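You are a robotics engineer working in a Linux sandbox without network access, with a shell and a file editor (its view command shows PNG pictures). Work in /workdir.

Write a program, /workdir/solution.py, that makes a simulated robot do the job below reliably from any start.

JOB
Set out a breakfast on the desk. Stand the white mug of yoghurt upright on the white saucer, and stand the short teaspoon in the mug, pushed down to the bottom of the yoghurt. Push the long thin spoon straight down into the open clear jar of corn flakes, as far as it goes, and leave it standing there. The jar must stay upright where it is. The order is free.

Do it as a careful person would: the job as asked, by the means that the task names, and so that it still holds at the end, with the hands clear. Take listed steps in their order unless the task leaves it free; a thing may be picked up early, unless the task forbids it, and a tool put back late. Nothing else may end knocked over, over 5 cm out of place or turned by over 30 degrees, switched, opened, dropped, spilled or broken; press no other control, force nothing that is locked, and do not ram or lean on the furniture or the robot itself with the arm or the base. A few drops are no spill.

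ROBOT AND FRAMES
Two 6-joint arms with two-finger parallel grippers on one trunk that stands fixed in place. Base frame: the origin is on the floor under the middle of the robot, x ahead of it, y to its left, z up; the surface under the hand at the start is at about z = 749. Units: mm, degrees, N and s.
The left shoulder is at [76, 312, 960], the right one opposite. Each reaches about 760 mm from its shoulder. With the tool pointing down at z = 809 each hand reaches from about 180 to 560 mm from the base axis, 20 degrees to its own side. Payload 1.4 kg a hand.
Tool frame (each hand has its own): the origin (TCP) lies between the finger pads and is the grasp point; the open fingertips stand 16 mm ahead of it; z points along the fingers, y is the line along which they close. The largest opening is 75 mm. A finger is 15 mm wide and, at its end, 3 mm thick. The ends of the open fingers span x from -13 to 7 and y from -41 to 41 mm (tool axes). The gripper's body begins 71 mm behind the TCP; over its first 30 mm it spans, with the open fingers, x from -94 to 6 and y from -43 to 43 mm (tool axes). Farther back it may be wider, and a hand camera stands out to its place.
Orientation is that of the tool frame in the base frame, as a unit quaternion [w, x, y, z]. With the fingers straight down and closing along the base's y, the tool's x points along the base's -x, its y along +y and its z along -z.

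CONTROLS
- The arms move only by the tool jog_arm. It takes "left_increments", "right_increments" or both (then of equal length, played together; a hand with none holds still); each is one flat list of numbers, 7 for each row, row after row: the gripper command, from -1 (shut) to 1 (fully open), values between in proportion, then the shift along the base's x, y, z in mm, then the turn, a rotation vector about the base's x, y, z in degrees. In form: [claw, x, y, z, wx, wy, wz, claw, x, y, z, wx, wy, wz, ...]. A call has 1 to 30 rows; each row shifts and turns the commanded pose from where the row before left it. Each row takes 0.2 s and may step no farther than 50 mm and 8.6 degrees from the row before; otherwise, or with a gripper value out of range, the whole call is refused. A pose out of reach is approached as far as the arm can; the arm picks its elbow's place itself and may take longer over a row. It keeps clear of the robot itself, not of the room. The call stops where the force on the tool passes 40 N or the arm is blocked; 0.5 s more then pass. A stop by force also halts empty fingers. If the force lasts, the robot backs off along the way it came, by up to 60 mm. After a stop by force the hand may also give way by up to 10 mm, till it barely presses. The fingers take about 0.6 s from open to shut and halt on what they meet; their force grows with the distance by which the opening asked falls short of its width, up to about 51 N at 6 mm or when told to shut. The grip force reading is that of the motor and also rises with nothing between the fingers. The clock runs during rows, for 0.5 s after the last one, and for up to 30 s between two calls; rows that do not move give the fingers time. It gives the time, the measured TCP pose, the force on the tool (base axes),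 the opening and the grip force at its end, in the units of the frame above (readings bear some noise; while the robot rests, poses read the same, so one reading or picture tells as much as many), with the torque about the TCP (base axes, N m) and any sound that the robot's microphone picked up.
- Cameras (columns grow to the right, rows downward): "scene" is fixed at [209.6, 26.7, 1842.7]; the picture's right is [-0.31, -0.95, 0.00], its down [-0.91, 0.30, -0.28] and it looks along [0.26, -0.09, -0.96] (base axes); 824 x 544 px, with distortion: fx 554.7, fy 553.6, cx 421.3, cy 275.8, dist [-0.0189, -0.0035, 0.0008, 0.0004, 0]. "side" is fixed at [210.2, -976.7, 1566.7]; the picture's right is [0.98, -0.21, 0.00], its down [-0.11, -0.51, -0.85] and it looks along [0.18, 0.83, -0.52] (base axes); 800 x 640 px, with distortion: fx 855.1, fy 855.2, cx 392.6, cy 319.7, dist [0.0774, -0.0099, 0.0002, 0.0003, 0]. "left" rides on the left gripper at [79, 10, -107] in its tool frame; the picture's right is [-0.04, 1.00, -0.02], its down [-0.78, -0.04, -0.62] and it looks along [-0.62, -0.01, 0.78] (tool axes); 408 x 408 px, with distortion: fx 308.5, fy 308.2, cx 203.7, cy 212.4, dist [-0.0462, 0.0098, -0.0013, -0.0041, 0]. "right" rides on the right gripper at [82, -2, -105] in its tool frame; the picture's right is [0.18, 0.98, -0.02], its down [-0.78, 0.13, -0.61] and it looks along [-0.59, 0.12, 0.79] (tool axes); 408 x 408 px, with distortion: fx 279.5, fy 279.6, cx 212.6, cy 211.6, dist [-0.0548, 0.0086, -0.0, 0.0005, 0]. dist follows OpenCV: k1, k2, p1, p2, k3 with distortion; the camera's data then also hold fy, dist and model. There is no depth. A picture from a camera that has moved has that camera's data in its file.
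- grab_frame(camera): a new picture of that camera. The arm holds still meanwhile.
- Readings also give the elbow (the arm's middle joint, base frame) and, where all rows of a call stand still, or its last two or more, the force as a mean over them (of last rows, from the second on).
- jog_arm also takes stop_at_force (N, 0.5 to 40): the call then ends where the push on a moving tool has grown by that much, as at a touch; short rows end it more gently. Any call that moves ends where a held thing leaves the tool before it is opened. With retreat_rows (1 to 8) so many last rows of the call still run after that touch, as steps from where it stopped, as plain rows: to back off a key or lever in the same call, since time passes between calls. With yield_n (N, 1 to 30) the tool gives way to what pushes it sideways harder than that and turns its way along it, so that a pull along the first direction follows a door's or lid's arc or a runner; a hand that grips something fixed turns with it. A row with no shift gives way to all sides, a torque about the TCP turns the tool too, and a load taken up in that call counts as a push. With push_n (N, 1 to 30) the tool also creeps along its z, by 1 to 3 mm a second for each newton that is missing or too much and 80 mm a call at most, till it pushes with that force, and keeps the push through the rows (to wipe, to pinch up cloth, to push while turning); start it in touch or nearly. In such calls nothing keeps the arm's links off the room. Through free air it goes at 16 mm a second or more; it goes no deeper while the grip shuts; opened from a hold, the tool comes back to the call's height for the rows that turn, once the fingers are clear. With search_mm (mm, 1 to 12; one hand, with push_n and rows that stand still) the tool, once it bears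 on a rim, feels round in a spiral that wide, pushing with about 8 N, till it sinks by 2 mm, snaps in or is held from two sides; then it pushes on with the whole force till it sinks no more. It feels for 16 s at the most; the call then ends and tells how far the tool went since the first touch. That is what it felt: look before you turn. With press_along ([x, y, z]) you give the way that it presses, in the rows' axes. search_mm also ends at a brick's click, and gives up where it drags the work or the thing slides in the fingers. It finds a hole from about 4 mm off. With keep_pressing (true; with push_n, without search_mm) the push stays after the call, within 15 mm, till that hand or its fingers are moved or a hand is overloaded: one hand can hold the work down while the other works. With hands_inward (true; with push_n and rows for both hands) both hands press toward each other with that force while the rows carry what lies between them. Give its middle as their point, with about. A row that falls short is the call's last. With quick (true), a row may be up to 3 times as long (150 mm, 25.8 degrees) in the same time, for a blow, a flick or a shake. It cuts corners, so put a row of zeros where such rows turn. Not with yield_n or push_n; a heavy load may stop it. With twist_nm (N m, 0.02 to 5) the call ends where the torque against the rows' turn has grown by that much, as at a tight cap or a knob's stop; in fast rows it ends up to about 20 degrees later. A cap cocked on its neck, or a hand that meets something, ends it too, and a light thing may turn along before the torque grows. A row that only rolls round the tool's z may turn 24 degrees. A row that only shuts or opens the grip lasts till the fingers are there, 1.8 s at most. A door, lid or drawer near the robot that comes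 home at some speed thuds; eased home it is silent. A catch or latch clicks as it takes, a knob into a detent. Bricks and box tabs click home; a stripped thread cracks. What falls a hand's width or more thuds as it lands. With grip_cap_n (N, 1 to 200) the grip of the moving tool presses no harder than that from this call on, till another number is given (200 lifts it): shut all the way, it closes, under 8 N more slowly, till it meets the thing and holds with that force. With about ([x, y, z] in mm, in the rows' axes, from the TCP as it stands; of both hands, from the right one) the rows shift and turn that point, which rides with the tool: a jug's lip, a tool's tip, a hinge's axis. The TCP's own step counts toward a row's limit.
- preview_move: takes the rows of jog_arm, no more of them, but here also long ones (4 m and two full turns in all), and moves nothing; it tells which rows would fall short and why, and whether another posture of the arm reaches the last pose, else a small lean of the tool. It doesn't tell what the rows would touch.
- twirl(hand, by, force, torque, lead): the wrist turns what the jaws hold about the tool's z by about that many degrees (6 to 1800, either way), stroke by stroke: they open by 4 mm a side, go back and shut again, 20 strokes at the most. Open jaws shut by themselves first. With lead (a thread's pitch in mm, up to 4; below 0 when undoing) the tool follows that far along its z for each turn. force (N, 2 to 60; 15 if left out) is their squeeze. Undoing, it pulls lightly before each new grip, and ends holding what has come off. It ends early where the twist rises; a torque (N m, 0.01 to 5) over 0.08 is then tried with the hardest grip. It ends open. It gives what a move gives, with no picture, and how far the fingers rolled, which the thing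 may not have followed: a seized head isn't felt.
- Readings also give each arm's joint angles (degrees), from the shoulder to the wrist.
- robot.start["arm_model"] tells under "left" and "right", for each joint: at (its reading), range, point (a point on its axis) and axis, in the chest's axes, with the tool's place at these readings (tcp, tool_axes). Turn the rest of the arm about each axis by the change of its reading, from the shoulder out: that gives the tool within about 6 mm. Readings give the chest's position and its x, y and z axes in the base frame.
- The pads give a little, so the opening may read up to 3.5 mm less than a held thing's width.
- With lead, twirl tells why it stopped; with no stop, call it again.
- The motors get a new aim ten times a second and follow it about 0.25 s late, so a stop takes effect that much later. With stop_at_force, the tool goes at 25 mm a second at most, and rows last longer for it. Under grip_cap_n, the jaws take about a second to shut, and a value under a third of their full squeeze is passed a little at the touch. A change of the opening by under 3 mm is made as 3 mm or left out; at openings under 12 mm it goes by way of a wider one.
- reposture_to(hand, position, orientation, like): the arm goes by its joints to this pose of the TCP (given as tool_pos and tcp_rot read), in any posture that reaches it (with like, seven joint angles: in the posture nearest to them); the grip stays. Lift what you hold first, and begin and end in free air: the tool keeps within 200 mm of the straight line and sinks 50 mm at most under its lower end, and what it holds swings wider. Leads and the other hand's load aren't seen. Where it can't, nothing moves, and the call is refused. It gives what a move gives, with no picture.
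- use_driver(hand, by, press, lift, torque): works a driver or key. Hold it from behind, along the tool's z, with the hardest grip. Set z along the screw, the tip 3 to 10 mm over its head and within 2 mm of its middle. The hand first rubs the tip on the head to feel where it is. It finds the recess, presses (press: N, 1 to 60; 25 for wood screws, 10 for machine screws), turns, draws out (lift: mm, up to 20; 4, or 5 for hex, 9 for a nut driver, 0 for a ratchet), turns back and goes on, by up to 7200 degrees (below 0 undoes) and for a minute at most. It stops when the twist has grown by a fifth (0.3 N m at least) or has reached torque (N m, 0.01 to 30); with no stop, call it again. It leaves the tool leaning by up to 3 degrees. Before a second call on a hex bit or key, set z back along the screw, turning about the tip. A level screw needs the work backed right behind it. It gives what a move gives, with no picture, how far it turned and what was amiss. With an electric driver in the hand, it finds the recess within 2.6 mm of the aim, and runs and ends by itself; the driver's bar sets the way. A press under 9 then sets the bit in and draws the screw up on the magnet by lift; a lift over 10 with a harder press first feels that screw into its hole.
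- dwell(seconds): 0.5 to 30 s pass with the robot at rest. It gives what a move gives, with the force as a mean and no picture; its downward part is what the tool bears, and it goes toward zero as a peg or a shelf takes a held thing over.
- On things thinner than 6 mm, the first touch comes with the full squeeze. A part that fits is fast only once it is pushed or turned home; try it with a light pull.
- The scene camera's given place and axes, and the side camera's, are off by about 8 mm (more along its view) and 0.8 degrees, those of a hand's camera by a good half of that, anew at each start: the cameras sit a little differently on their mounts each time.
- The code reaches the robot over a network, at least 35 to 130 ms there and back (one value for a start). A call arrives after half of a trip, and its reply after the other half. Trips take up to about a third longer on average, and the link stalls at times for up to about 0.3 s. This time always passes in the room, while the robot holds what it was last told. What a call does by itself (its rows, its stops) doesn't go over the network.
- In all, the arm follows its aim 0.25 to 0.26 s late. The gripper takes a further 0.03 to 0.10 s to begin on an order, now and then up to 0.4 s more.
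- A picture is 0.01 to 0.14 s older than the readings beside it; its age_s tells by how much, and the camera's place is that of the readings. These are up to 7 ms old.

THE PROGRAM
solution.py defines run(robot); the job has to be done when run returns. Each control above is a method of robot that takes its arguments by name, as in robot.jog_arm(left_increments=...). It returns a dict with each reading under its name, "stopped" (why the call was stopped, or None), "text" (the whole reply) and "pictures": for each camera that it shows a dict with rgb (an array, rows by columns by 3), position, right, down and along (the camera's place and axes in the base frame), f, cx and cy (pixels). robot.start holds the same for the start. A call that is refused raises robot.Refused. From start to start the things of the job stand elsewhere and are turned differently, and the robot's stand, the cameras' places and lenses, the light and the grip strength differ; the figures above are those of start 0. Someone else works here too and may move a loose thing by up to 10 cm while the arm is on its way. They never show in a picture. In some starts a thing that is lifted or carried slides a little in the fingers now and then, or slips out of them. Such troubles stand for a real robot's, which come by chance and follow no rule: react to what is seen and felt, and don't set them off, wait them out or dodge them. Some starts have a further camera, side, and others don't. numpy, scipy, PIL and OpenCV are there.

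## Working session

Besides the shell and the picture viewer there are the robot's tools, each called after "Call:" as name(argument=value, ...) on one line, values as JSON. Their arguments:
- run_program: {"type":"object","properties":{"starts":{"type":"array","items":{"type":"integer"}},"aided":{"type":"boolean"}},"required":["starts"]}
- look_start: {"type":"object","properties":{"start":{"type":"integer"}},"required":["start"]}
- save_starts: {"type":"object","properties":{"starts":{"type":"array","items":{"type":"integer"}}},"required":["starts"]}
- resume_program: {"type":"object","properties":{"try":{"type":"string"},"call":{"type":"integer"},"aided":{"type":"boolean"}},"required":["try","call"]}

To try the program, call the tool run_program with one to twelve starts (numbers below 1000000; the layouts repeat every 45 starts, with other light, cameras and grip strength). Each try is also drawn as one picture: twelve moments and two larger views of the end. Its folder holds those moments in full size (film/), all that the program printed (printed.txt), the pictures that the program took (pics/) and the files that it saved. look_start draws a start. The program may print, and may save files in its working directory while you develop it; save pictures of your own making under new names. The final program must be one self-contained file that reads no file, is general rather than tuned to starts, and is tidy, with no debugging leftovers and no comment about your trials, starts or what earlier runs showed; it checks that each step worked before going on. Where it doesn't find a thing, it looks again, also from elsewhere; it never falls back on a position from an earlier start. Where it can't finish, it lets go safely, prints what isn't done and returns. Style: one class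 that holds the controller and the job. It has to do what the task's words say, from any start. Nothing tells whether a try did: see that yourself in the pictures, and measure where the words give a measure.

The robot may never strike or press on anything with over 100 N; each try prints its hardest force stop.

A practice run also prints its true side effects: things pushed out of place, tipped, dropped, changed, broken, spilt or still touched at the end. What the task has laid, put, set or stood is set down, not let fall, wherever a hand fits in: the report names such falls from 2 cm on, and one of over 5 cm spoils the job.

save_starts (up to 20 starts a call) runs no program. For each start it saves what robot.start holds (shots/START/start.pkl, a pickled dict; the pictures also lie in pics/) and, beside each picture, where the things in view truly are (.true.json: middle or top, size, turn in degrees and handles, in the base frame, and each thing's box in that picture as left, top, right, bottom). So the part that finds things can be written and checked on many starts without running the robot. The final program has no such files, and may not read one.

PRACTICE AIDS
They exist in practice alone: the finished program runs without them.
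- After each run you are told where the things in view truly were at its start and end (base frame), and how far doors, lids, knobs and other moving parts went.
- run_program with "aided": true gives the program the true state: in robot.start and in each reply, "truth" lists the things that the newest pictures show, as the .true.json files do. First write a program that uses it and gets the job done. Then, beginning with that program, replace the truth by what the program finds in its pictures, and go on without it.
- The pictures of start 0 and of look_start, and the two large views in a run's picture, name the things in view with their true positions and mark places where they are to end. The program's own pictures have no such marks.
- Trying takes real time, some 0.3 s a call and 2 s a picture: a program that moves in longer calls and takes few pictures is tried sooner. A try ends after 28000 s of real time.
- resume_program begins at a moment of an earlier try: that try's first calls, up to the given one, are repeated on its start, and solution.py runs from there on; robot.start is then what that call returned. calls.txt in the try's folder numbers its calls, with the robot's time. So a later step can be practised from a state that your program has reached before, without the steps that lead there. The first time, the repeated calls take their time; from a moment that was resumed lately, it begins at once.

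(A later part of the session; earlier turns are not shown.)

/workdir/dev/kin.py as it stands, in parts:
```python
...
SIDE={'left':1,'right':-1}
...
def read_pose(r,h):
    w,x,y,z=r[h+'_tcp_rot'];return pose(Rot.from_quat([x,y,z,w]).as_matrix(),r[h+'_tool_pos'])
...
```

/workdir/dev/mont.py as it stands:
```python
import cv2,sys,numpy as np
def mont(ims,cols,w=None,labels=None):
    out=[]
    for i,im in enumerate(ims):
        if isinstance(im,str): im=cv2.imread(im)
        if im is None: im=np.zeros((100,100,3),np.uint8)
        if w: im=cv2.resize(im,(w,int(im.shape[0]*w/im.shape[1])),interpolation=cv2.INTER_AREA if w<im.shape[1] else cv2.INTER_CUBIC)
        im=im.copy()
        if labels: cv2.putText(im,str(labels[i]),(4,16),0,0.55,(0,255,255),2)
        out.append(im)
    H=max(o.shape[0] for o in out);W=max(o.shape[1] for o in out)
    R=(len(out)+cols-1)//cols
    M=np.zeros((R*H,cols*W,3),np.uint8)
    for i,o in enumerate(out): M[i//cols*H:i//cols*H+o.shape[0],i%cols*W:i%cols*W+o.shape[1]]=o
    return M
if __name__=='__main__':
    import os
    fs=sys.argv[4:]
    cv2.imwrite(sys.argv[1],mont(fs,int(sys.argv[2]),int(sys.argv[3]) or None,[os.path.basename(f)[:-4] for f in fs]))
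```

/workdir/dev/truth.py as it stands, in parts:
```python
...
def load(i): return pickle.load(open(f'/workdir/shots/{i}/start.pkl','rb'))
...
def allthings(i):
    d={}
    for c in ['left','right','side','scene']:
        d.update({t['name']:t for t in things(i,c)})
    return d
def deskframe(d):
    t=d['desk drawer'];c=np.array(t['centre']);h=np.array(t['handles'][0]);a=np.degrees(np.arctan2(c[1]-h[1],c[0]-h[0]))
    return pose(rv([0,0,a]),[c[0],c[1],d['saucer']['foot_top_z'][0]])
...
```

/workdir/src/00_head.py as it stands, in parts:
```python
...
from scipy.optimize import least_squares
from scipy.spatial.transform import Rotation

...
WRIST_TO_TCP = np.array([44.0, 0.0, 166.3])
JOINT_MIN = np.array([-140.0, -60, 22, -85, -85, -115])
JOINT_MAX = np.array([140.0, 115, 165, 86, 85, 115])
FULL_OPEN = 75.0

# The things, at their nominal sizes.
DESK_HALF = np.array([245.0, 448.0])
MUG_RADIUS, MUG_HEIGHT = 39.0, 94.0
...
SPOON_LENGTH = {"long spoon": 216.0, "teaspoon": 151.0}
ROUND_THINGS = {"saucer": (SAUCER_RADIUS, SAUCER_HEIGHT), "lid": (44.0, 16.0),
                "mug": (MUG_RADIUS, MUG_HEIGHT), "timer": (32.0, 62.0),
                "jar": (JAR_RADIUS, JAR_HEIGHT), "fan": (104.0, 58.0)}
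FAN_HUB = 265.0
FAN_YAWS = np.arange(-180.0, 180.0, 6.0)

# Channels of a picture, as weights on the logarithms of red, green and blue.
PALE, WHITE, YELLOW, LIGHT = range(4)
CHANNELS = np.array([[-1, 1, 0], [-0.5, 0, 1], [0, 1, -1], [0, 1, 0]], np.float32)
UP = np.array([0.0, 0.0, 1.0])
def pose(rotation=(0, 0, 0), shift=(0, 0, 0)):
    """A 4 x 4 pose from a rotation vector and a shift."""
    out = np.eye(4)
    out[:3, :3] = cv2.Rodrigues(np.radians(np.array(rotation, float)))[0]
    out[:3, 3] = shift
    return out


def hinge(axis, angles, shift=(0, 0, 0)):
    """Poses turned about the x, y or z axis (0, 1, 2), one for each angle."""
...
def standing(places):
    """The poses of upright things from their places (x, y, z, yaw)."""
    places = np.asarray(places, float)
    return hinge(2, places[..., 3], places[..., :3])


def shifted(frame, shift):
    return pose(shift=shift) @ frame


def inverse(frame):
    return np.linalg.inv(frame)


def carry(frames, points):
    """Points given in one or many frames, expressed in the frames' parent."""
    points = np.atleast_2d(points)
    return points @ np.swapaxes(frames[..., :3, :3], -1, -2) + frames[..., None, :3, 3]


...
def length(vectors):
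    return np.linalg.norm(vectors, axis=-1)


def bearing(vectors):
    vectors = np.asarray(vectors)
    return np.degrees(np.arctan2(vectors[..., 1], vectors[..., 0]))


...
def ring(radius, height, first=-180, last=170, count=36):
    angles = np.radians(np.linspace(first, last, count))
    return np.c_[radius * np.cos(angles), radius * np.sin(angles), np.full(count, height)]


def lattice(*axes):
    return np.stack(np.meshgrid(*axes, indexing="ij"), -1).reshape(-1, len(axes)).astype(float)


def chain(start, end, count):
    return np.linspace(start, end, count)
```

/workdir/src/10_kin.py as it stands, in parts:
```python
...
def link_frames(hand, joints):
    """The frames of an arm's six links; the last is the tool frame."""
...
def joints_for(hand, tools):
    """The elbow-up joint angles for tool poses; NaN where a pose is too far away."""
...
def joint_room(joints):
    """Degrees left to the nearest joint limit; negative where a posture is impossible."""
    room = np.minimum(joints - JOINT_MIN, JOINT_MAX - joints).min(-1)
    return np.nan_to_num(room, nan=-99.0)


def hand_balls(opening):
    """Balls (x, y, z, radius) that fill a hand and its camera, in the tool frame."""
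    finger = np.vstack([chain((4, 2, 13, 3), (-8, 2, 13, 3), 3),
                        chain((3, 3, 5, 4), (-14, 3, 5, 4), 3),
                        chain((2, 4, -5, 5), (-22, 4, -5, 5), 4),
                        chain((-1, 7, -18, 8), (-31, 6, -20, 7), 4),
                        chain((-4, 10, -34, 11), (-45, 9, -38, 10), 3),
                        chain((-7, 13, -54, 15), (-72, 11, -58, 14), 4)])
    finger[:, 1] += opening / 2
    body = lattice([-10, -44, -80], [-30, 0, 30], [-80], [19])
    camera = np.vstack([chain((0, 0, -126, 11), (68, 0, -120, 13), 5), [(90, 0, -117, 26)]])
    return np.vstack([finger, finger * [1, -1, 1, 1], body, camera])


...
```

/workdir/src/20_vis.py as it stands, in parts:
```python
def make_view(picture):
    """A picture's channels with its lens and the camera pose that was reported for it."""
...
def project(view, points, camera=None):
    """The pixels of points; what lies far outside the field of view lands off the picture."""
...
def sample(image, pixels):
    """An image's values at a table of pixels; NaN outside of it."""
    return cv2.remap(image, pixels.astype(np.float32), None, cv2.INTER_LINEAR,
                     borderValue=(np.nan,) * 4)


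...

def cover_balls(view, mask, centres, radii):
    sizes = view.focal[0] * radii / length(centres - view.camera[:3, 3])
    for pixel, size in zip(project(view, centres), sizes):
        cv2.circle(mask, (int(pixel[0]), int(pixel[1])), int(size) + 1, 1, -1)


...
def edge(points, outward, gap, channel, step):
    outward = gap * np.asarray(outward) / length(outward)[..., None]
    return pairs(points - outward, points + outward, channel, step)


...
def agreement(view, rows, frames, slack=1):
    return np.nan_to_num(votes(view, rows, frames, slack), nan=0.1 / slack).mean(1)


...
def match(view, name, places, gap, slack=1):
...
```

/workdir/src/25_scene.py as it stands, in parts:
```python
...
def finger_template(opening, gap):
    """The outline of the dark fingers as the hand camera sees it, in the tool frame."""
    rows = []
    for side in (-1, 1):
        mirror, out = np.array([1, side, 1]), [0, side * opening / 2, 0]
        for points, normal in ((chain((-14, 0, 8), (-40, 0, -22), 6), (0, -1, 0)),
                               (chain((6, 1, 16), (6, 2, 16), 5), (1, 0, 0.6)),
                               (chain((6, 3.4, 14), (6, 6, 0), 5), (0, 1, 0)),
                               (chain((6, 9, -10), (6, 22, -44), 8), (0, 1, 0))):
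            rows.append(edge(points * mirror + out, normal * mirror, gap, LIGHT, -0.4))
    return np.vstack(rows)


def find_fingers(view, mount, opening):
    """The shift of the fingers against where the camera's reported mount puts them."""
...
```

Call:
run_program(starts=[0], aided=true)

```text
start 0: the program ran to its end; ended at 41 s after 25 calls; force stops 0; side effects: none; picture: runs/007_start0/film.png
truly, at the start (base frame, mm): diner mug middle [690.0, -197.0, 796.0], turned 32.0 degrees; saucer middle [471.0, -99.0, 760.0], turned -3.0 degrees; teaspoon middle [321.0, -119.0, 752.0], turned -75.0 degrees; soda spoon middle [362.0, 147.0, 752.0], turned -74.0 degrees; corn flakes jar middle [506.0, 97.0, 824.0], turned -148.0 degrees; dial middle [380.0, -258.0, 797.0], turned to 0.0 degrees (shut 0.0, open 355.0); kitchen timer middle [380.0, -258.0, 766.0], turned -83.0 degrees; desk fan vanes middle [460.0, 318.0, 1014.0], turned to 0.0 degrees (shut 0.0, open 180.0); desk fan speed dial middle [434.0, 329.0, 796.0], turned to 0.0 degrees (shut 0.0, open 120.0); desk fan middle [498.0, 300.0, 949.0], turned -115.0 degrees; permit file drawer middle [424.0, -670.0, 791.0], slid to 0.0 (shut 0.0, open 360.0); sales ledger middle [519.0, -661.0, 1002.0], turned 175.0 degrees; desk drawer middle [419.0, 31.0, 641.0], slid to 0.0 (shut 0.0, open 300.0)
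truly, at the end (base frame, mm): diner mug middle [690.0, -197.0, 796.0], turned 32.0 degrees; saucer middle [471.0, -99.0, 760.0], turned -3.0 degrees; teaspoon middle [321.0, -119.0, 752.0], turned -75.0 degrees; soda spoon middle [362.0, 147.0, 752.0], turned -74.0 degrees; corn flakes jar middle [506.0, 97.0, 824.0], turned -148.0 degrees; dial middle [380.0, -258.0, 797.0], turned to 0.0 degrees (shut 0.0, open 355.0); kitchen timer middle [380.0, -258.0, 766.0], turned -83.0 degrees; desk fan vanes middle [460.0, 318.0, 1014.0], turned to 0.0 degrees (shut 0.0, open 180.0); desk fan speed dial middle [434.0, 329.0, 796.0], turned to 0.0 degrees (shut 0.0, open 120.0); desk fan middle [498.0, 300.0, 949.0], turned -115.0 degrees; desk drawer middle [419.0, 31.0, 641.0], slid to 0.0 (shut 0.0, open 300.0); corn flakes jar cap middle [643.0, 98.0, 757.0], turned 152.0 degrees; permit file drawer middle [424.0, -670.0, 791.0], slid to 0.0 (shut 0.0, open 360.0); sales ledger middle [519.0, -661.0, 1002.0], turned 175.0 degrees
truly, parts that move: dial turns from 0 (shut) to 355 (open) degrees: 0 at the start, 0 to 0 on the way, 0 at the end; desk fan vanes turns from 0 (shut) to 180 (open) degrees: 0 at the start, 0 to 0 on the way, 0 at the end; desk fan speed dial turns from 0 (shut) to 120 (open) degrees: 0 at the start, 0 to 0 on the way, 0 at the end; permit file drawer slides from 0 (shut) to 360 (open) mm: 0 at the start, 0 to 0 on the way, 0 at the end; desk drawer slides from 0 (shut) to 300 (open) mm: 0 at the start, 0 to 0 on the way, 0 at the end
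```

```bash
cd /workdir && cat runs/007_start0/log.txt
```

```text
 cmd [ 396.9 -300.5  924.1] at [ 396.2 -300.5  919.1] F [ 0.1  0.2 -2.2] dq [ 0.  -0.9 -0.1  0.1  0.   0.1] None
 cmd [ 496.9 -280.5  924.1] at [ 497.2 -280.8  928. ] F [-9.6 -1.4 -2.3] dq [-0.   0.5 -0.   0.   0.   0.3] None
 cmd [ 496.9 -280.5  784.1] at [ 500.  -281.6  792.3] F [-1.8 -0.1  2. ] dq [ 0.2  0.6  0.7 -0.7  0.   0.3] None
step cmd [ 496.9 -280.5  778.1] at [ 500.4 -281.4  786.1] F [0.3 0.2 2.1] dq [ 0.1  0.8  0.4 -0.4  0.   0.3] None
step cmd [ 496.9 -280.5  772.1] at [ 499.3 -281.1  779.1] F [ 1.1 -0.   2.1] dq [ 0.1  0.9  0.1 -0.2  0.   0.3] None
step cmd [ 496.9 -280.5  766.1] at [ 497.9 -281.1  772. ] F [-5.1 -0.3  1.2] dq [ 0.1  0.5  0.3 -0.7  0.   0.3] None
step cmd [ 496.9 -280.5  760.1] at [ 500.2 -280.8  767.5] F [-2.  -0.   2.2] dq [ 0.1  0.7  0.5 -0.6  0.   0.3] None
step cmd [ 496.9 -280.5  754.1] at [ 500.5 -281.1  764.7] F [-3.8 -0.5  3.6] dq [ 0.1  1.1  0.6 -0.9  0.   0.3] None
step cmd [ 496.9 -280.5  748.1] at [ 500.5 -280.7  764.4] F [4.3 0.  6.3] dq [-0.   1.8  0.7 -1.6  0.   0.3] None
step cmd [ 496.9 -280.5  742.1] at [ 500.5 -281.1  764.1] F [ 4.4 -0.1  8.4] dq [ 0.1  2.3  0.8 -2.3  0.   0.3] None
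step cmd [ 496.9 -280.5  736.1] at [ 500.6 -281.2  763.8] F [-1.2  0.1  9.3] dq [ 0.1  3.   0.9 -3.1  0.   0.3] None
step cmd [ 496.9 -280.5  730.1] at [ 500.4 -280.6  763.4] F [-4.3 -0.7 11.3] dq [-0.   3.6  1.1 -3.9  0.   0.3] None
 cmd [ 496.9 -280.5  840.1] at [ 494.6 -281.   830.2] F [-0.1 -0.2 -2.4] dq [-0.  -1.3 -0.1  0.2  0.   0.2] None
 cmd [ 566.9 -290.5  900.1] at [ 564.  -288.1  892.2] F [ 4.1  0.3 -0.1] dq [-0.2 -0.7 -0.3 -0.1  0.  -0.3] None
 cmd [ 566.9 -290.5  785.1] at [ 568.  -289.6  794.1] F [-0.3  0.5  2.6] dq [-0.   1.2 -0.2 -0.3  0.1 -0.2] None
step cmd [ 566.9 -290.5  779.1] at [ 567.8 -289.5  786. ] F [-1.4  0.9  2.1] dq [-0.   0.9 -0.  -0.3  0.1 -0.2] None
step cmd [ 566.9 -290.5  773.1] at [ 568.8 -289.2  780.7] F [-0.7  0.5  2. ] dq [-0.   0.9  0.1 -0.3  0.  -0.2] None
step cmd [ 566.9 -290.5  767.1] at [ 569.1 -289.6  773.6] F [-1.7  0.1  2.1] dq [-0.   0.6  0.2 -0.3  0.1 -0.2] None
step cmd [ 566.9 -290.5  761.1] at [ 569.4 -289.5  768. ] F [0.2 0.4 2. ] dq [-0.   0.8  0.  -0.2  0.1 -0.2] None
step cmd [ 566.9 -290.5  755.1] at [ 568.3 -289.6  764.3] F [-2.7  0.1  3.6] dq [-0.   1.2  0.1 -0.7  0.  -0.2] None
step cmd [ 566.9 -290.5  749.1] at [ 568.3 -289.2  763.9] F [-4.5  0.1  6.7] dq [-0.1  1.8  0.2 -1.5  0.  -0.2] None
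step cmd [ 566.9 -290.5  743.1] at [ 568.3 -289.4  763.5] F [-7.   0.1  8.9] dq [-0.   2.7  0.3 -2.4  0.  -0.2] None
step cmd [ 566.9 -290.5  737.1] at [ 568.3 -289.1  763.2] F [-10.1   0.1  11.8] dq [-0.1  3.4  0.3 -3.2  0.  -0.2] None
step cmd [ 566.9 -290.5  731.1] at [ 568.7 -289.7  762.5] F [-13.5   0.1  15. ] dq [-0.   4.1  0.5 -4.2  0.  -0.2] None
 cmd [ 566.9 -290.5  831.1] at [ 561.4 -288.7  821.5] F [-1.1 -0.1 -3.1] dq [-0.2 -0.4 -1.3  0.7 -0.1 -0.2] None
```

```bash
cd /workdir/dev && export OMP_NUM_THREADS=1 OPENBLAS_NUM_THREADS=1 && cat > t7.py <<'E'
import sys
import truth as TR
from mont import mont
for f in ('00_head','10_kin','20_vis','25_scene'): exec(open(f'../src/{f}.py').read())
ims=[]
for i,h in ((0,'right'),(3,'left'),(9,'right'),(14,'right')):
    s=TR.load(i);p=s['pictures'][h];w=make_view(p);M=inverse(TR.read_pose(s,h))@w.reported
    sh,ft=find_fingers(w,M,s[h+'_width']);print(sh,ft)
    im=cv2.resize(np.uint8(255*(p['rgb'][...,::-1]/255)**.6),None,fx=2,fy=2,interpolation=cv2.INTER_CUBIC)
    r=finger_template(s[h+'_width'],0)
    for u in project(w,r[:,:3]+sh,M): cv2.circle(im,(int(u[0]*2+1),int(u[1]*2+1)),2,(0,255,0),-1)
    ims.append(im[280:])
cv2.imwrite('m1.png',mont(ims,2))
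E
python3 t7.py
```

```text
[-3.14829245 -2.88514275  1.05824898] 0.627780897743898
[ 0.30827046  0.55695445 -5.15659196] 0.7210732683940192
[ 1.76899605 -0.83787805 -4.32231912] 0.8376624729445278
[ 3.28328894 -3.26357035 -3.15659441] 0.6503646784811389
```

View /workdir/dev/m1.png

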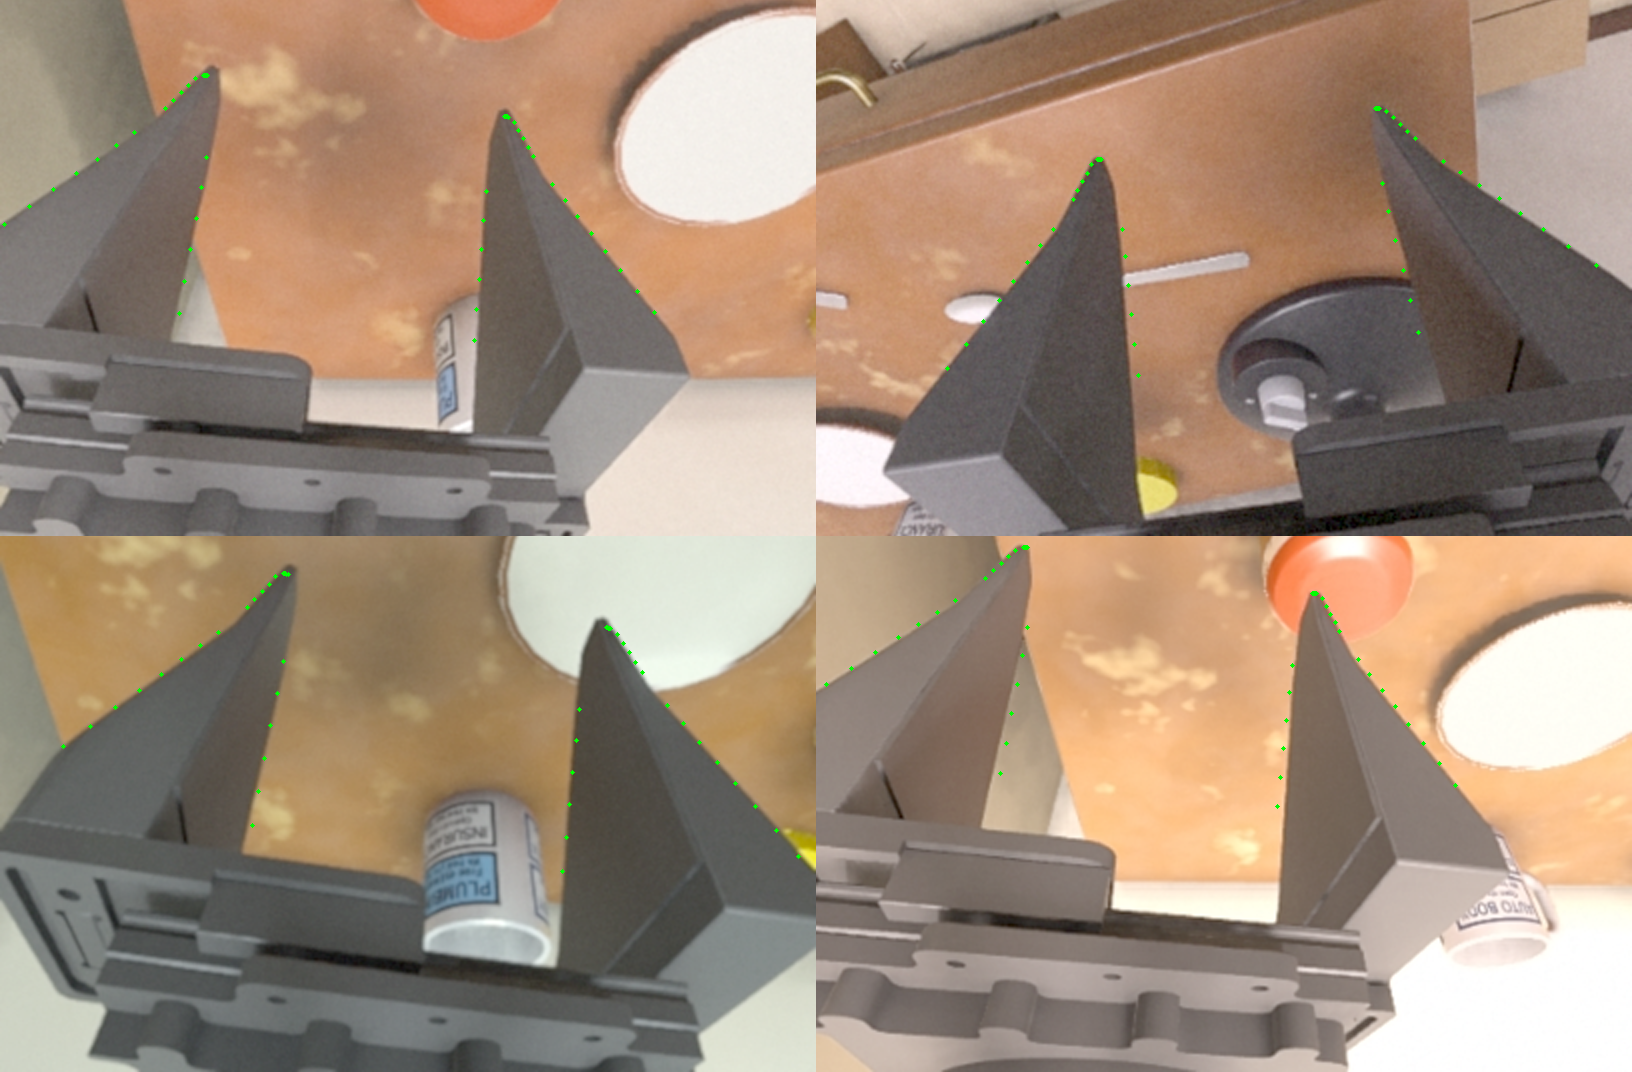

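```bash
cd /workdir/dev && export OMP_NUM_THREADS=1 OPENBLAS_NUM_THREADS=1 && cat > t8.py <<'E'
import sys
import truth as TR
for f in ('00_head','10_kin','20_vis','25_scene'): exec(open(f'../src/{f}.py').read())
np.set_printoptions(precision=2,suppress=True,linewidth=150)
P=np.array([0,0,6,16,3.4,6,9,22,6,6,1.5,0.])
def finger_template(opening, gap):
    rows = []
    for side in (-1, 1):
        mirror, out = np.array([1, side, 1]), [0, side * opening / 2, 0]
        for points, normal in ((chain((-8, P[0], 14), (-40, P[1], -22), 8), (0, -1, 0)),
                               (chain((P[2], P[10]-.4, P[3]), (P[2], P[10]+.4, P[3]), 4), (1, 0, 0.6)),
                               (chain((P[8], P[4], 14), (P[8], P[5], 0), 5), (0, 1, 0)),
                               (chain((P[8], P[6], -10), (P[9], P[7], -44), 8), (0, 1, 0))):
            rows.append(edge(points * mirror + out, normal * mirror, gap, LIGHT, -0.4))
    return np.vstack(rows)
V=[]
for i in TR.STARTS:
    s=TR.load(i)
    for h in SIDE:
        w=make_view(s['pictures'][h]);w.camera=inverse(TR.read_pose(s,h))@w.reported;V.append(w)
visible_channels=lambda v:v.channels
for it in range(9):
    R=[find_fingers(w,w.camera,75.1) for w in V];S=np.array([r[0] for r in R]);F=np.array([r[1] for r in R])
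    print(P,'mean',S.mean(0),'sd',S.std(0),'fit',np.percentile(F,[5,50,95]));S-=S.mean(0)
    def tot(g):
        t=finger_template(75.1,g);return np.mean([agreement(w,t,pose(shift=s)[None]) for w,s in zip(V,S)])
    for g,st in ((1.,1.),(.6,.5),(.5,.2)):
      for k in (0,1,2,4,5,6,7,9,10):
        b=P[k];sc=[]
        for d in (-2,-1,0,1,2): P[k]=b+d*st;sc.append(tot(g))
        P[k]=b+(np.argmax(sc)-2)*st
print(np.corrcoef(S.T))
E
python3 t8.py
```

```text
[ 0.   0.   6.  16.   3.4  6.   9.  22.   6.   6.   1.5  0. ] mean [ 0.5  -0.55 -3.66] sd [4.15 3.   4.33] fit [0.53 0.68 0.82]
[ 0.1  1.5  6.2 16.   3.4  5.7  7.5 21.5  6.   6.   1.8  0. ] mean [-0.03 -0.55 -0.19] sd [4.3  3.01 4.68] fit [0.64 0.82 0.93]
[ 0.3  1.7  6.  16.   3.2  5.7  7.3 21.5  6.   6.   2.   0. ] mean [-0.12 -0.53  0.32] sd [4.37 3.02 4.75] fit [0.65 0.82 0.93]
[ 0.1  1.7  6.  16.   3.2  5.7  7.3 21.5  6.   6.   2.   0. ] mean [-0.05 -0.55  0.15] sd [4.32 3.02 4.71] fit [0.65 0.82 0.93]
[ 0.1  1.7  6.  16.   3.2  5.7  7.3 21.5  6.   6.   2.   0. ] mean [-0.05 -0.55  0.15] sd [4.32 3.02 4.71] fit [0.65 0.82 0.93]
[ 0.1  1.7  6.  16.   3.2  5.7  7.3 21.5  6.   6.   2.   0. ] mean [-0.05 -0.55  0.15] sd [4.32 3.02 4.71] fit [0.65 0.82 0.93]
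[ 0.1  1.7  6.  16.   3.2  5.7  7.3 21.5  6.   6.   2.   0. ] mean [-0.05 -0.55  0.15] sd [4.32 3.02 4.71] fit [0.65 0.82 0.93]
[ 0.1  1.7  6.  16.   3.2  5.7  7.3 21.5  6.   6.   2.   0. ] mean [-0.05 -0.55  0.15] sd [4.32 3.02 4.71] fit [0.65 0.82 0.93]
[ 0.1  1.7  6.  16.   3.2  5.7  7.3 21.5  6.   6.   2.   0. ] mean [-0.05 -0.55  0.15] sd [4.32 3.02 4.71] fit [0.65 0.82 0.93]
[[ 1.    0.24 -0.54]
 [ 0.24  1.   -0.16]
 [-0.54 -0.16  1.  ]]
```

```bash
cd /workdir && python3 - <<'E'
s=open('src/25_scene.py').read()
a=s.index("        for points, normal in ((chain((-14");b=s.index("            rows.append(edge(points * mirror")
s=s[:a]+'''        for points, normal in ((chain((-8, 0.1, 14), (-40, 1.7, -22), 8), (0, -1, 0)),
                               (chain((6, 1.6, 16), (6, 2.4, 16), 4), (1, 0, 0.6)),
                               (chain((6, 3.2, 14), (6, 5.7, 0), 5), (0, 1, 0)),
                               (chain((6, 7.3, -10), (6, 21.5, -44), 8), (0, 1, 0))):
'''+s[b:]
open('src/25_scene.py','w').write(s)
s=open('src/00_head.py').read()
s=s.replace("-85, -85, -115])","-85, -85, -112])").replace("86, 85, 115])","86, 85, 112])")
open('src/00_head.py','w').write(s)
E
cat > src/27_reg.py <<'E'

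def desk_grid(desk, step):
    xs, ys = (np.arange(-half + 6, half - 5, step) for half in DESK_HALF)
    return carry(standing(desk), lattice(xs, ys, [0])).reshape(len(xs), len(ys), 3)


def bare_wood(view):
    """A picture's brightness where it shows bare desk top; NaN elsewhere."""
    pale, yellow = view.channels[..., PALE], view.channels[..., YELLOW]
    wood = (pale < -0.17) & (pale > -1.0) & (yellow < 1.0) & (view.hidden == 0)
    wood = cv2.erode(wood.astype(np.uint8), np.ones((5, 5)))
    return np.where(wood > 0, view.channels[..., LIGHT], np.float32(np.nan))


def desk_pattern(view, wood, grid, camera):
    """The mottling of the desk top at a grid's points, and where the picture shows it."""
    light = sample(wood, project(view, grid, camera))
    rays = camera[:3, 3] - grid
    shown = np.float32(np.isfinite(light) & (rays[..., 2] > 0.33 * length(rays)))
    light = np.nan_to_num(light) * shown
    step = length(grid[0, 1] - grid[0, 0])
    fine, broad = (cv2.GaussianBlur(light, (0, 0), blur / step)
                   / (cv2.GaussianBlur(shown, (0, 0), blur / step) + 1e-4) for blur in (1.8, 8))
    return np.clip((fine - broad) * shown, -0.15, 0.15), shown


def rough_camera(view, scene, desk):
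    """The camera pose near the expected one that best lays its pattern over the scene's."""
    step, reach = 4, 10
    grid, wood, found = desk_grid(desk, step), bare_wood(view), []
    known = np.pad(desk_pattern(scene, bare_wood(scene), grid, scene.camera)[0], reach)
    for turn in lattice([-3, 0, 3], [-3, 0, 3], np.linspace(-7.5, 7.5, 7)):
        camera = pose(turn, view.camera[:3, 3]) @ shifted(view.camera, -view.camera[:3, 3])
        pattern = desk_pattern(view, wood, grid, camera)[0]
        likeness = cv2.matchTemplate(known, pattern, cv2.TM_CCORR) / (length(pattern.ravel()) + 1e-6)
        shift = step * (np.array(np.unravel_index(likeness.argmax(), likeness.shape)) - reach)
        found.append((likeness.max(), shifted(camera, standing(desk)[:3, :2] @ shift)))
    return max(found, key=lambda one: one[0])[1]


def patch_shifts(seen, known, reach):
    """Rows of (row, column, shift in rows, shift in columns) for the patches that match."""
    half, out = 13, []
    (pattern, shown), (reference, mapped) = seen, known
    reference = np.pad(reference, reach)
    for i, j in product(*(range(0, size - 2 * half, 10) for size in pattern.shape)):
        patch = np.s_[i:i + 2 * half + 1, j:j + 2 * half + 1]
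        if (shown[patch] * mapped[patch]).mean() < 0.65:
            continue
        around = reference[i:i + 2 * (half + reach) + 1, j:j + 2 * (half + reach) + 1]
        likeness = cv2.matchTemplate(around, pattern[patch], cv2.TM_CCOEFF_NORMED)
        y, x = np.unravel_index(likeness.argmax(), likeness.shape)
        if likeness[y, x] > 0.6 and 0 < min(x, y) and max(x, y) < 2 * reach:
            fine = [(a - c) / (2 * a - 4 * b + 2 * c - 1e-9)
                    for a, b, c in (likeness[y - 1:y + 2, x], likeness[y, x - 1:x + 2])]
            out.append([i + half, j + half, y - reach + fine[0], x - reach + fine[1]])
    return np.reshape(out, (-1, 4))


def fit_camera(view, camera, points, pixels):
    """The camera pose that brings points onto their pixels, and which of them agree with it."""
    def misfit(change):
        return (project(view, points, camera @ pose(change[:3], change[3:])) - pixels).ravel()

    fit = least_squares(misfit, np.zeros(6), loss="cauchy")
    return camera @ pose(fit.x[:3], fit.x[3:]), length(fit.fun.reshape(-1, 2)) < 1.5


def shared_spots(view, scene, desk):
    """Pixels of the same spots of the desk top in a hand picture and in the scene picture."""
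    step, camera = 2, rough_camera(view, scene, desk)
    grid, wood = desk_grid(desk, step), bare_wood(view)
    known = desk_pattern(scene, bare_wood(scene), grid, scene.camera)
    for reach in (7, 4, 3):
        found = patch_shifts(desk_pattern(view, wood, grid, camera), known, reach)
        if len(found) < 14:
            return None
        points = grid[tuple(found[:, :2].astype(int).T)]
        pixels = project(view, points, camera)
        points = points + step * found[:, 2:] @ standing(desk)[:3, :2].T
        camera, agree = fit_camera(view, camera, points, pixels)
    return (pixels[agree], project(scene, points[agree])) if agree.mean() > 0.7 else None


def on_level(view, pixels, height, camera):
    """The points at a given height that a camera sees at these pixels."""
    lens = np.vstack([np.c_[np.diag(view.focal), view.centre], UP])
    flat = cv2.undistortPoints(pixels[:, None], lens, np.array(view.dist, float))[:, 0]
    rays = np.c_[flat, np.ones(len(flat))] @ camera[:3, :3].T
    return camera[:3, 3] + rays * (height - camera[2, 3]) / rays[:, 2:]

E
cat > src/30_plan.py <<'E'

def box(frame, low, high):
    low, high = np.array(low, float), np.array(high, float)
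    return inverse(frame @ pose(shift=(low + high) / 2)), (high - low) / 2


def drum(frame, radius, height):
    return inverse(frame @ pose(shift=height / 2 * UP)), np.array([radius, height / 2])


def ball(centre, radius):
    return pose(shift=-centre), np.array([radius])


def distance(solids, points):
    """How far points are from the nearest of some boxes, drums and balls; negative inside."""
    flat = np.float32(points.reshape(-1, 3).T)
    nearest = np.full(flat.shape[1], 999, np.float32)
    for into, half in solids:
        local = np.float32(into[:3, :3]) @ flat + np.float32(into[:3, 3:])
        round_axes = 4 - len(half)
        extent = np.vstack([np.sqrt((local[:round_axes] ** 2).sum(0)), abs(local[round_axes:])])
        beyond = extent - np.float32(half)[:, None]
        gap = np.sqrt((np.maximum(beyond, 0) ** 2).sum(0)) + np.minimum(beyond.max(0), 0)
        nearest = np.minimum(nearest, gap)
    return nearest.reshape(points.shape[:-1])


def room_solids(desk):
    """The desk, the wall and its cupboard, the filing cabinet and the robot's stand."""
    frame, (deep, wide) = standing(desk), DESK_HALF
    return {"desk": [box(frame, (-deep, -wide, -500), (deep, wide, 0))],
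            "room": [box(frame, (deep + 5, -2000, -500), (2000, 2000, 2000)),
                     box(frame, (deep - 170, -2000, 530), (2000, 2000, 2000)),
                     box(frame, (-deep - 70, -2000, -500), (deep, -wide - 10, 270)),
                     box(np.eye(4), (-300, -430, 0), (165, 430, 860)),
                     drum(pose(shift=(-100, 0, 0)), 60, 2000)]}


def thing_solids(name, place):
    frame = standing(place)
    if name in SPOON_LENGTH:
        half = SPOON_LENGTH[name] / 2
        return {name: [box(frame, (-half, -8, -9), (half, 8, 3))]}
    solids = {name: [drum(frame, *ROUND_THINGS[name])]}
    if name == "fan":
        solids[name] += [drum(frame, 60, FAN_HUB), ball(place[:3] + FAN_HUB * UP, FAN_RADIUS)]
    if name == "mug":
        solids["handle"] = [box(frame, (MUG_RADIUS, -6, 15), (72, 6, 80))]
    return solids


def thing_balls(name):
    """Balls that fill a thing that is carried, in its own frame."""
    if name in SPOON_LENGTH:
        half = SPOON_LENGTH[name] / 2
        return chain((6 - half, 0, 2, 7), (half - 12, 0, 2, 16), 9)
    body = [np.c_[ring(23, z, -180, 135, 8), np.full(8, 18)] for z in (15, 47, 79)]
    return np.vstack(body + [chain((55, 0, 32, 17), (55, 0, 64, 17), 2)])


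def spoon_holds(name):
    """Tool poses that pinch a lying spoon's handle, in its frame, and what each one costs."""
    holds, costs = [], []
    for lean, flip in product((0, 10, 20, 28, 35), (0, 180)):
        hold = hinge(1, -lean) @ hinge(0, 180) @ hinge(2, flip)
        corners = carry(hold, FINGER_CORNERS)
        lowest = corners[(corners @ [0.01, 0, 1]).argmin()]
        holds.append(shifted(hold, [14 - SPOON_LENGTH[name] / 2, 0, 0] - lowest))
        costs.append(0.15 * lean)
    return np.array(holds), np.array(costs)


def mug_holds():
    """Tool poses that pinch the mug's wall at the rim, in its frame, and what each one costs."""
    holds, costs = [], []
    for (lean, depth), side in product(RIM_DEPTHS.items(), (-1, 1)):
        hold = hinge(1, 180 - lean)
        front, lowest = carry(hold, FINGER_CORNERS)
        slope = np.tan(np.radians(lean))
        ahead, behind = min(front[0] - lowest[0], depth / max(slope, 0.1)), depth * slope
        corner = [(behind - ahead) / 2, side * (MUG_RADIUS - 5), MUG_HEIGHT - depth]
        holds.extend(hinge(2, np.arange(0, 360, 10)) @ shifted(hold, corner - lowest))
        costs.extend([0.2 * lean] * 36)
    return np.array(holds), np.array(costs)


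def polyline(corners, scale):
    """Points along straight legs, about a tenth of the scale apart."""
    legs = [chain(a, b, int(10 * abs((b - a) / scale).max()) + 2)[1:]
            for a, b in zip(corners, corners[1:])]
    return np.vstack([corners[0], *legs])


def way_out(point, clearance, scale, margin):
    """Short steps from a tight spot toward more room."""
    random, steps = np.random.default_rng(0), [point]
    while len(steps) < 25 and clearance(steps[-1][None])[0] < margin:
        ways = random.normal(size=(80, len(point)))
        tries = np.vstack([steps[-1], steps[-1] + 0.07 * scale * ways / length(ways)[:, None]])
        steps.append(tries[clearance(tries).argmax()])
    return steps


def route(start, goal, clearance, scale, margin):
    """A path of straight legs that keeps a margin except near its ends, or None."""
    out, back = (way_out(end, clearance, scale, margin + 2) for end in (start, goal))
    ends = np.array([out[-1], back[-1]])
    random = np.random.default_rng(1)
    stops = (chain(*ends, 600) + scale * random.uniform(0.2, 1.6, (600, 1))
             * random.normal(size=(600, len(start))))
    stops = np.vstack([ends, stops[clearance(stops) > margin + 4]])
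    cost = length((stops[:, None] - stops) / scale) + 0.3
    for _ in range(400):
        before = dijkstra(cost, indices=1, return_predecessors=True)[1]
        way = [0]
        while way[-1] not in (1, -9999):
            way.append(before[way[-1]])
        if way[-1] != 1:
            break
        blocked = [(a, b) for a, b in zip(way, way[1:])
                   if clearance(polyline(stops[[a, b]], scale)).min() < margin]
        if not blocked:
            return polyline(out + list(stops[way[1:-1]]) + back[::-1], scale)
        for a, b in blocked:
            cost[a, b] = cost[b, a] = np.inf
    return None

E
python3 - <<'E'
s=open('/workdir/src/00_head.py').read()
s=s.replace("from scipy.spatial.transform","from scipy.sparse.csgraph import dijkstra\nfrom scipy.spatial.transform")
s=s.replace("FULL_OPEN = 75.0\n","""JOINT_SCALE = np.array([20.0, 20, 25, 35, 35, 45])
FULL_OPEN = 75.0
FINGER_CORNERS = np.array([[-13.0, 0, 16], [7, 0, 16]])
""")
s=s.replace("FAN_HUB = 265.0\n","FAN_HUB, FAN_RADIUS = 265.0, 138.0\n")
s=s.replace("\n# Channels of a picture","""
# How deep the fingers reach below the mug's rim, by the tool's lean from straight down.
RIM_DEPTHS = {0: 18, 20: 19, 40: 20, 50: 20, 57: 19, 63: 17, 69: 14, 75: 11}

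# Channels of a picture""")
open('/workdir/src/00_head.py','w').write(s)
E
```

```text
(no output)
```

```bash
cd /workdir && export OMP_NUM_THREADS=1 OPENBLAS_NUM_THREADS=1 && python3 - <<'E'
s=open('src/10_kin.py').read()
a=s.index("def hand_balls")
s=s[:a]+'''def finger_balls(opening):
    """Balls (x, y, z, radius) that fill the two fingers, in the tool frame."""
    finger = np.vstack([chain((4, 2, 13, 3), (-8, 2, 13, 3), 3),
                        chain((3, 3, 5, 4), (-14, 3, 5, 4), 3),
                        chain((2, 4, -5, 5), (-22, 4, -5, 5), 4),
                        chain((-1, 7, -18, 8), (-31, 6, -20, 7), 4),
                        chain((-4, 10, -34, 11), (-45, 9, -38, 10), 3),
                        chain((-7, 13, -54, 15), (-72, 11, -58, 14), 4)])
    finger[:, 1] += opening / 2
    return np.vstack([finger, finger * [1, -1, 1, 1]])


def arm_balls(hand, joints, tips):
    """Balls that fill the arm, the hand with its camera, and the tips given in the tool frame."""
    links = ([(0, 0, -15, 48)],
             np.vstack([chain((0, 0, 0, 45), (0, 0, 210, 42), 5), [(0, 0, 264, 55)]]),
             np.vstack([[(-45, 0, 35, 52)], chain((-60, 0, 85, 42), (-60, 0, 205, 34), 4)]),
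             [(0, 0, 0, 42), (-35, 0, 40, 34), (-68, 0, 74, 42)],
             chain((0, 0, -15, 34), (0, 0, 60, 33), 4),
             np.vstack([lattice([-10, -44, -80], [-30, 0, 30], [-80], [19]), [(90, 0, -117, 26)],
                        chain((0, 0, -126, 11), (68, 0, -120, 13), 5)]),
             tips)
    frames, placed = link_frames(hand, joints), []
    for frame, balls in zip(frames + frames[-1:], map(np.array, links)):
        centres = carry(frame, balls[:, :3])
        placed.append(np.concatenate([centres, 0 * centres[..., :1] + balls[:, 3:]], -1))
    return np.concatenate(placed[:5], -2), placed[5], placed[6]

'''
open('src/10_kin.py','w').write(s)
s=open('src/20_vis.py').read()
s=s.replace('''def cover_balls(view, mask, centres, radii):
    sizes = view.focal[0] * radii / length(centres - view.camera[:3, 3])
    for pixel, size in zip(project(view, centres), sizes):
        cv2.circle(mask, (int(pixel[0]), int(pixel[1])), int(size) + 1, 1, -1)
''','''def cover_balls(view, mask, balls, margin):
    sizes = view.focal[0] * (balls[:, 3] + margin) / length(balls[:, :3] - view.camera[:3, 3])
    for pixel, size in zip(project(view, balls[:, :3]), sizes):
        cv2.circle(mask, (int(pixel[0]), int(pixel[1])), int(size) + 1, 1, -1)
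''')
open('src/20_vis.py','w').write(s)
s=open('src/30_plan.py').read()
s=s.replace('''def spoon_holds''','''def clearance(hand, joints, tips, solids, touching=()):
    """The room that an arm has in each posture; its tips may touch the solids named."""
    room = 5 * joint_room(joints) + 5
    possible = room > -60
    arm, body, tips = arm_balls(hand, joints[possible], tips)
    outer, inner = np.concatenate([body[:, 9:], tips[:, ::3]], 1)[:, :, None], arm[:, None, :15]
    gaps = [room[possible],
            (length(outer[..., :3] - inner[..., :3]) - outer[..., 3] - inner[..., 3]).min((1, 2)) + 18]
    bare = np.concatenate([arm[:, 2:], body], 1)
    whole = np.concatenate([bare, tips], 1)
    for name, parts in solids.items():
        balls = bare if name in touching else whole
        gap = (distance(parts, balls[..., :3]) - balls[..., 3]).min(1)
        gaps.append(gap + 10 * (name in touching))
    room[possible] = np.min(gaps, 0)
    return room


def spoon_holds''')
open('src/30_plan.py','w').write(s)
E
cat > dev/lib.py <<'E'
import sys,time,pickle,glob,os
sys.path.insert(0,'/workdir/dev')
import truth as TR
from mont import mont
for f in sorted(glob.glob('/workdir/src/*.py')): exec(compile(open(f).read(),f,'exec'))
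cv2.setNumThreads(1)
np.set_printoptions(precision=1,suppress=True,linewidth=170)
NM={'saucer':'saucer','lid':'corn flakes jar cap','mug':'diner mug','timer':'kitchen timer','jar':'corn flakes jar','fan':'desk fan','long spoon':'soda spoon','teaspoon':'teaspoon'}
def tplace(n,d):
    t=d.get(NM[n])
    if t is None: return None
    p=np.array([*t['centre'][:2],t['foot_top_z'][0],t['yaw']])
    if n=='mug': p[:3]=carry(standing(p),[-16.5,0,0])[0]
    if n=='fan': p[:2]=t['handles'][0][:2];p[3]-=90
    return p
def tworld(i):
    d=TR.allthings(i);F=TR.deskframe(d)
    return np.r_[carry(F,[97,0,0])[0],bearing(F[:2,0])],{n:tplace(n,d) for n in NM if NM[n] in d}
E
cat > dev/t9.py <<'E'
from lib import *
def rate(hand,frames,holds,rise,solids,touch):
    tools=(frames[:,None]@holds).reshape(-1,4,4);room=np.full(len(tools),99.)
    Q=[joints_for(hand,shifted(tools,r*UP)) for r in (0,rise/2,rise)]
    ok=np.min([joint_room(q) for q in Q],0)>0;room[~ok]=-99
    for q in Q: room[ok]=np.minimum(room[ok],clearance(hand,q[ok],finger_balls(45),solids,touch))
    return room.reshape(len(frames),-1)
def one(i):
    desk,T=tworld(i);S=room_solids(desk);line=f'{i:2d}';t0=time.time()
    for n,p in T.items(): S.update(thing_solids(n,p))
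    s=TR.load(i);line+=' '+' '.join(f"{clearance(h,joints_for(h,TR.read_pose(s,h))[None],finger_balls(75),S)[0]:3.0f}" for h in SIDE)
    Y=np.arange(0,360,10.)
    for n in ('long spoon','mug','teaspoon'):
        if n=='mug': H,C=mug_holds();G=hinge(2,Y,T['saucer'][:3]+12*UP);rise=45;tt=('saucer',)
        else:
            H,C=spoon_holds(n);v='jar' if n=='long spoon' else 'mug';G=hinge(2,Y,T[v][:3]+(7+SPOON_LENGTH[n]/2)*UP)@hinge(1,90);rise=ROUND_THINGS[v][1]+15;tt=(v,)
        S2={k:v for k,v in S.items() if k!=n and not(n=='mug' and k=='handle')};line+=f' |{n[:4]}'
        for h in SIDE:
            a=rate(h,standing(T[n])[None],H,45,S,('desk',n))[0];ok=a>0
            if not ok.any(): line+=f' {h[0]}    -     ';continue
            b=rate(h,G,H[ok],rise,S2,tt).max(0);m=np.minimum(a[ok],b);k=(np.minimum(m,28)-C[ok]).argmax();hk=H[ok][k]
            line+=f' {h[0]} {a[ok][k]:2.0f}/{b[k]:3.0f} {np.degrees(np.arccos(-hk[2,2])):2.0f}'+('f' if n!='mug' and hk[0,0]<0 else ' ')
        S=S2
        if n=='mug': T['mug']=T['saucer']+[0,0,12,0];S['mug']=thing_solids('mug',T['mug'])['mug']
        else: S[n]=[drum(standing(T[v]),30,SPOON_LENGTH[n]+10)]
    return line+f' {time.time()-t0:.0f}s'
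if __name__=='__main__':
    from multiprocessing import Pool
    print('\n'.join(Pool(2).map(one,[i for i in TR.STARTS if i<45])))
E
cd dev && python3 t9.py
```

```text
 0  -7  57 |long l    -      r    -      |mug l    -      r 33/ 81 40  |teas l 62/ 36 28f r 60/ 27  0  0s
 1 -41  17 |long l    -      r    -      |mug l    -      r 30/ 54 63  |teas l  4/ 29  0  r  5/ 25 10f 0s
 2 -29  64 |long l 36/ 63  0  r 46/-99  0f |mug l    -      r 32/ 81 40  |teas l 17/ 81 28  r 46/ 52 10  0s
 3  33  81 |long l    -      r    -      |mug l    -      r 31/ 64 57  |teas l 40/ 27  0  r  8/ 27  0  0s
 4  17  81 |long l 31/ 63  0  r    -      |mug l    -      r 34/ 81 50  |teas l 10/ 27  0  r 10/ 27  0  0s
 5 -19  38 |long l 22/ 63  0  r 28/-99  0f |mug l 28/ 36 69  r 35/ 81 50  |teas l 29/ 27  0  r 29/ 33 20f 0s
 6 -20  67 |long l 69/ 63  0  r 68/ 28 20f |mug l    -      r 39/ 81 40  |teas l    -      r 12/-99  0f 0s
 7  -7  56 |long l    -      r    -      |mug l    -      r 37/ 81 50  |teas l 57/ 17 20f r 44/ 27  0  0s
 8  16  61 |long l 20/ 44 28  r 14/-99 28f |mug l    -      r 20/ 36 69  |teas l    -      r    -      0s
 9 -31  68 |long l    -      r    -      |mug l    -      r 33/ 81 40  |teas l 67/-99  0f r 63/ 52 10  0s
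10 -28  66 |long l 12/-99  0f r    -      |mug l    -      r 42/ 81 50  |teas l 35/-99 20f r 45/ 27  0  0s
11  30  53 |long l 26/ 63  0  r    -      |mug l    -      r 32/ 81 40  |teas l 60/-99 10f r 59/ 27  0  0s
12  21  62 |long l  9/-99  0f r    -      |mug l  6/ 23 75  r 31/ 51 57  |teas l 30/-99  0f r 10/ 27  0  0s
13 -12  78 |long l    -      r 22/ 77 10  |mug l    -      r 31/ 64 57  |teas l 30/-99 20f r 61/ 27  0  0s
14  43  36 |long l    -      r    -      |mug l 22/ 36 69  r 34/ 36 69  |teas l 58/ 27  0  r 32/ 79 20  0s
15  25  81 |long l 72/-99  0f r    -      |mug l    -      r 29/ 79 40  |teas l    -      r 15/-99  0f 0s
16 -38  60 |long l  1/-99  0f r    -      |mug l    -      r 33/ 81 40  |teas l 64/-99  0f r 53/ 11  0  0s
17  16  62 |long l 14/ 77 10  r 22/-99  0f |mug l    -      r 41/ 81 40  |teas l 26/ 81 28  r 61/ 52 10  0s
18  70  62 |long l 72/-99  0f r    -      |mug l    -      r 29/ 63 50  |teas l  9/-99 10f r 33/ 27  0  0s
19  30  67 |long l 35/-99  0f r    -      |mug l    -      r  3/ 36 69  |teas l    -      r 43/ 27  0  0s
20 -37  81 |long l    -      r    -      |mug l 29/ 81 40  r    -      |teas l 13/ 27  0  r    -      0s
21  54  54 |long l    -      r    -      |mug l    -      r 32/ 80 50  |teas l    -      r 34/ 21 10f 0s
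22  37  78 |long l 14/-99  0f r  1/ 63 10  |mug l    -      r 41/ 81 40  |teas l    -      r  1/  5 20f 0s
24  19  64 |long l    -      r 38/ 77 10  |mug l    -      r 34/ 81 50  |teas l    -      r    -      0s
26  30  59 |long l  4/ 79 35  r    -      |mug l    -      r 39/ 81 40  |teas l 43/-99  0f r  5/ 27  0  0s
27  22  81 |long l 76/-99  0f r    -      |mug l    -      r 30/ 81 50  |teas l 68/-99 10f r 63/ 27  0  0s
28  14  74 |long l 15/-99  0f r 15/ 63  0  |mug l    -      r 30/ 81 40  |teas l    -      r 37/ 79 20  0s
29 -22  47 |long l 44/ 81 28  r    -      |mug l    -      r 31/ 63 57  |teas l 59/-99  0f r 19/ 52 10  0s
30 -16  65 |long l 17/ 63  0  r 19/-99  0f |mug l    -      r 33/ 71 40  |teas l    -      r 35/ 52 10  0s
31  -3  64 |long l  1/-99  0f r    -      |mug l 24/ 36 69  r 34/ 81 50  |teas l 57/ 33 20f r 32/ 18  0  0s
32 -12  63 |long l 10/-99  0f r    -      |mug l    -      r 36/ 81 40  |teas l 50/-99  0f r 74/ 52 10  0s
33 -28  56 |long l 26/ 34 28  r    -      |mug l    -      r 31/ 64 57  |teas l 42/-99 20f r 43/ 27  0  0s
34  40  26 |long l 43/ 52  0  r 27/-99 35f |mug l 28/ 64 57  r    -      |teas l  0/ 27  0  r    -      0s
35  35  65 |long l 27/-99  0f r 20/ 60  0  |mug l    -      r 32/ 81 40  |teas l    -      r 12/ 27  0  0s
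36  -1  52 |long l 28/ 63  0  r 17/-99 10f |mug l    -      r 34/ 81 50  |teas l 64/-99  0f r 76/ 27  0  0s
37   6  61 |long l    -      r    -      |mug l    -      r 36/ 81 40  |teas l    -      r 17/ 27  0  0s
38  81  50 |long l    -      r 46/ 63  0  |mug l    -      r 34/ 64 40  |teas l    -      r 29/ 31 10  0s
39 -17  63 |long l 23/ 25 28f r    -      |mug l    -      r 25/ 81 50  |teas l 47/-99  0f r 43/ 27  0  0s
40  28  71 |long l 35/ 63  0  r    -      |mug l    -      r 37/ 80 50  |teas l    -      r 50/ 27  0  0s
41 -15  65 |long l 45/ 81 20  r    -      |mug l    -      r 37/ 81 50  |teas l 57/-99  0f r 42/ 27  0  0s
42  75  57 |long l 26/-99  0f r 23/ 77 10  |mug l    -      r 40/ 81 50  |teas l 38/-99 10f r 49/ 27  0  0s
43  -0  22 |long l  9/ 66 35  r    -      |mug l 18/ 36 69  r 39/ 64 57  |teas l 30/-99  0f r 33/ 27  0  0s
44  19  56 |long l  0/-99  0f r    -      |mug l    -      r 40/ 81 40  |teas l    -      r 36/ 25 10f 0s
```

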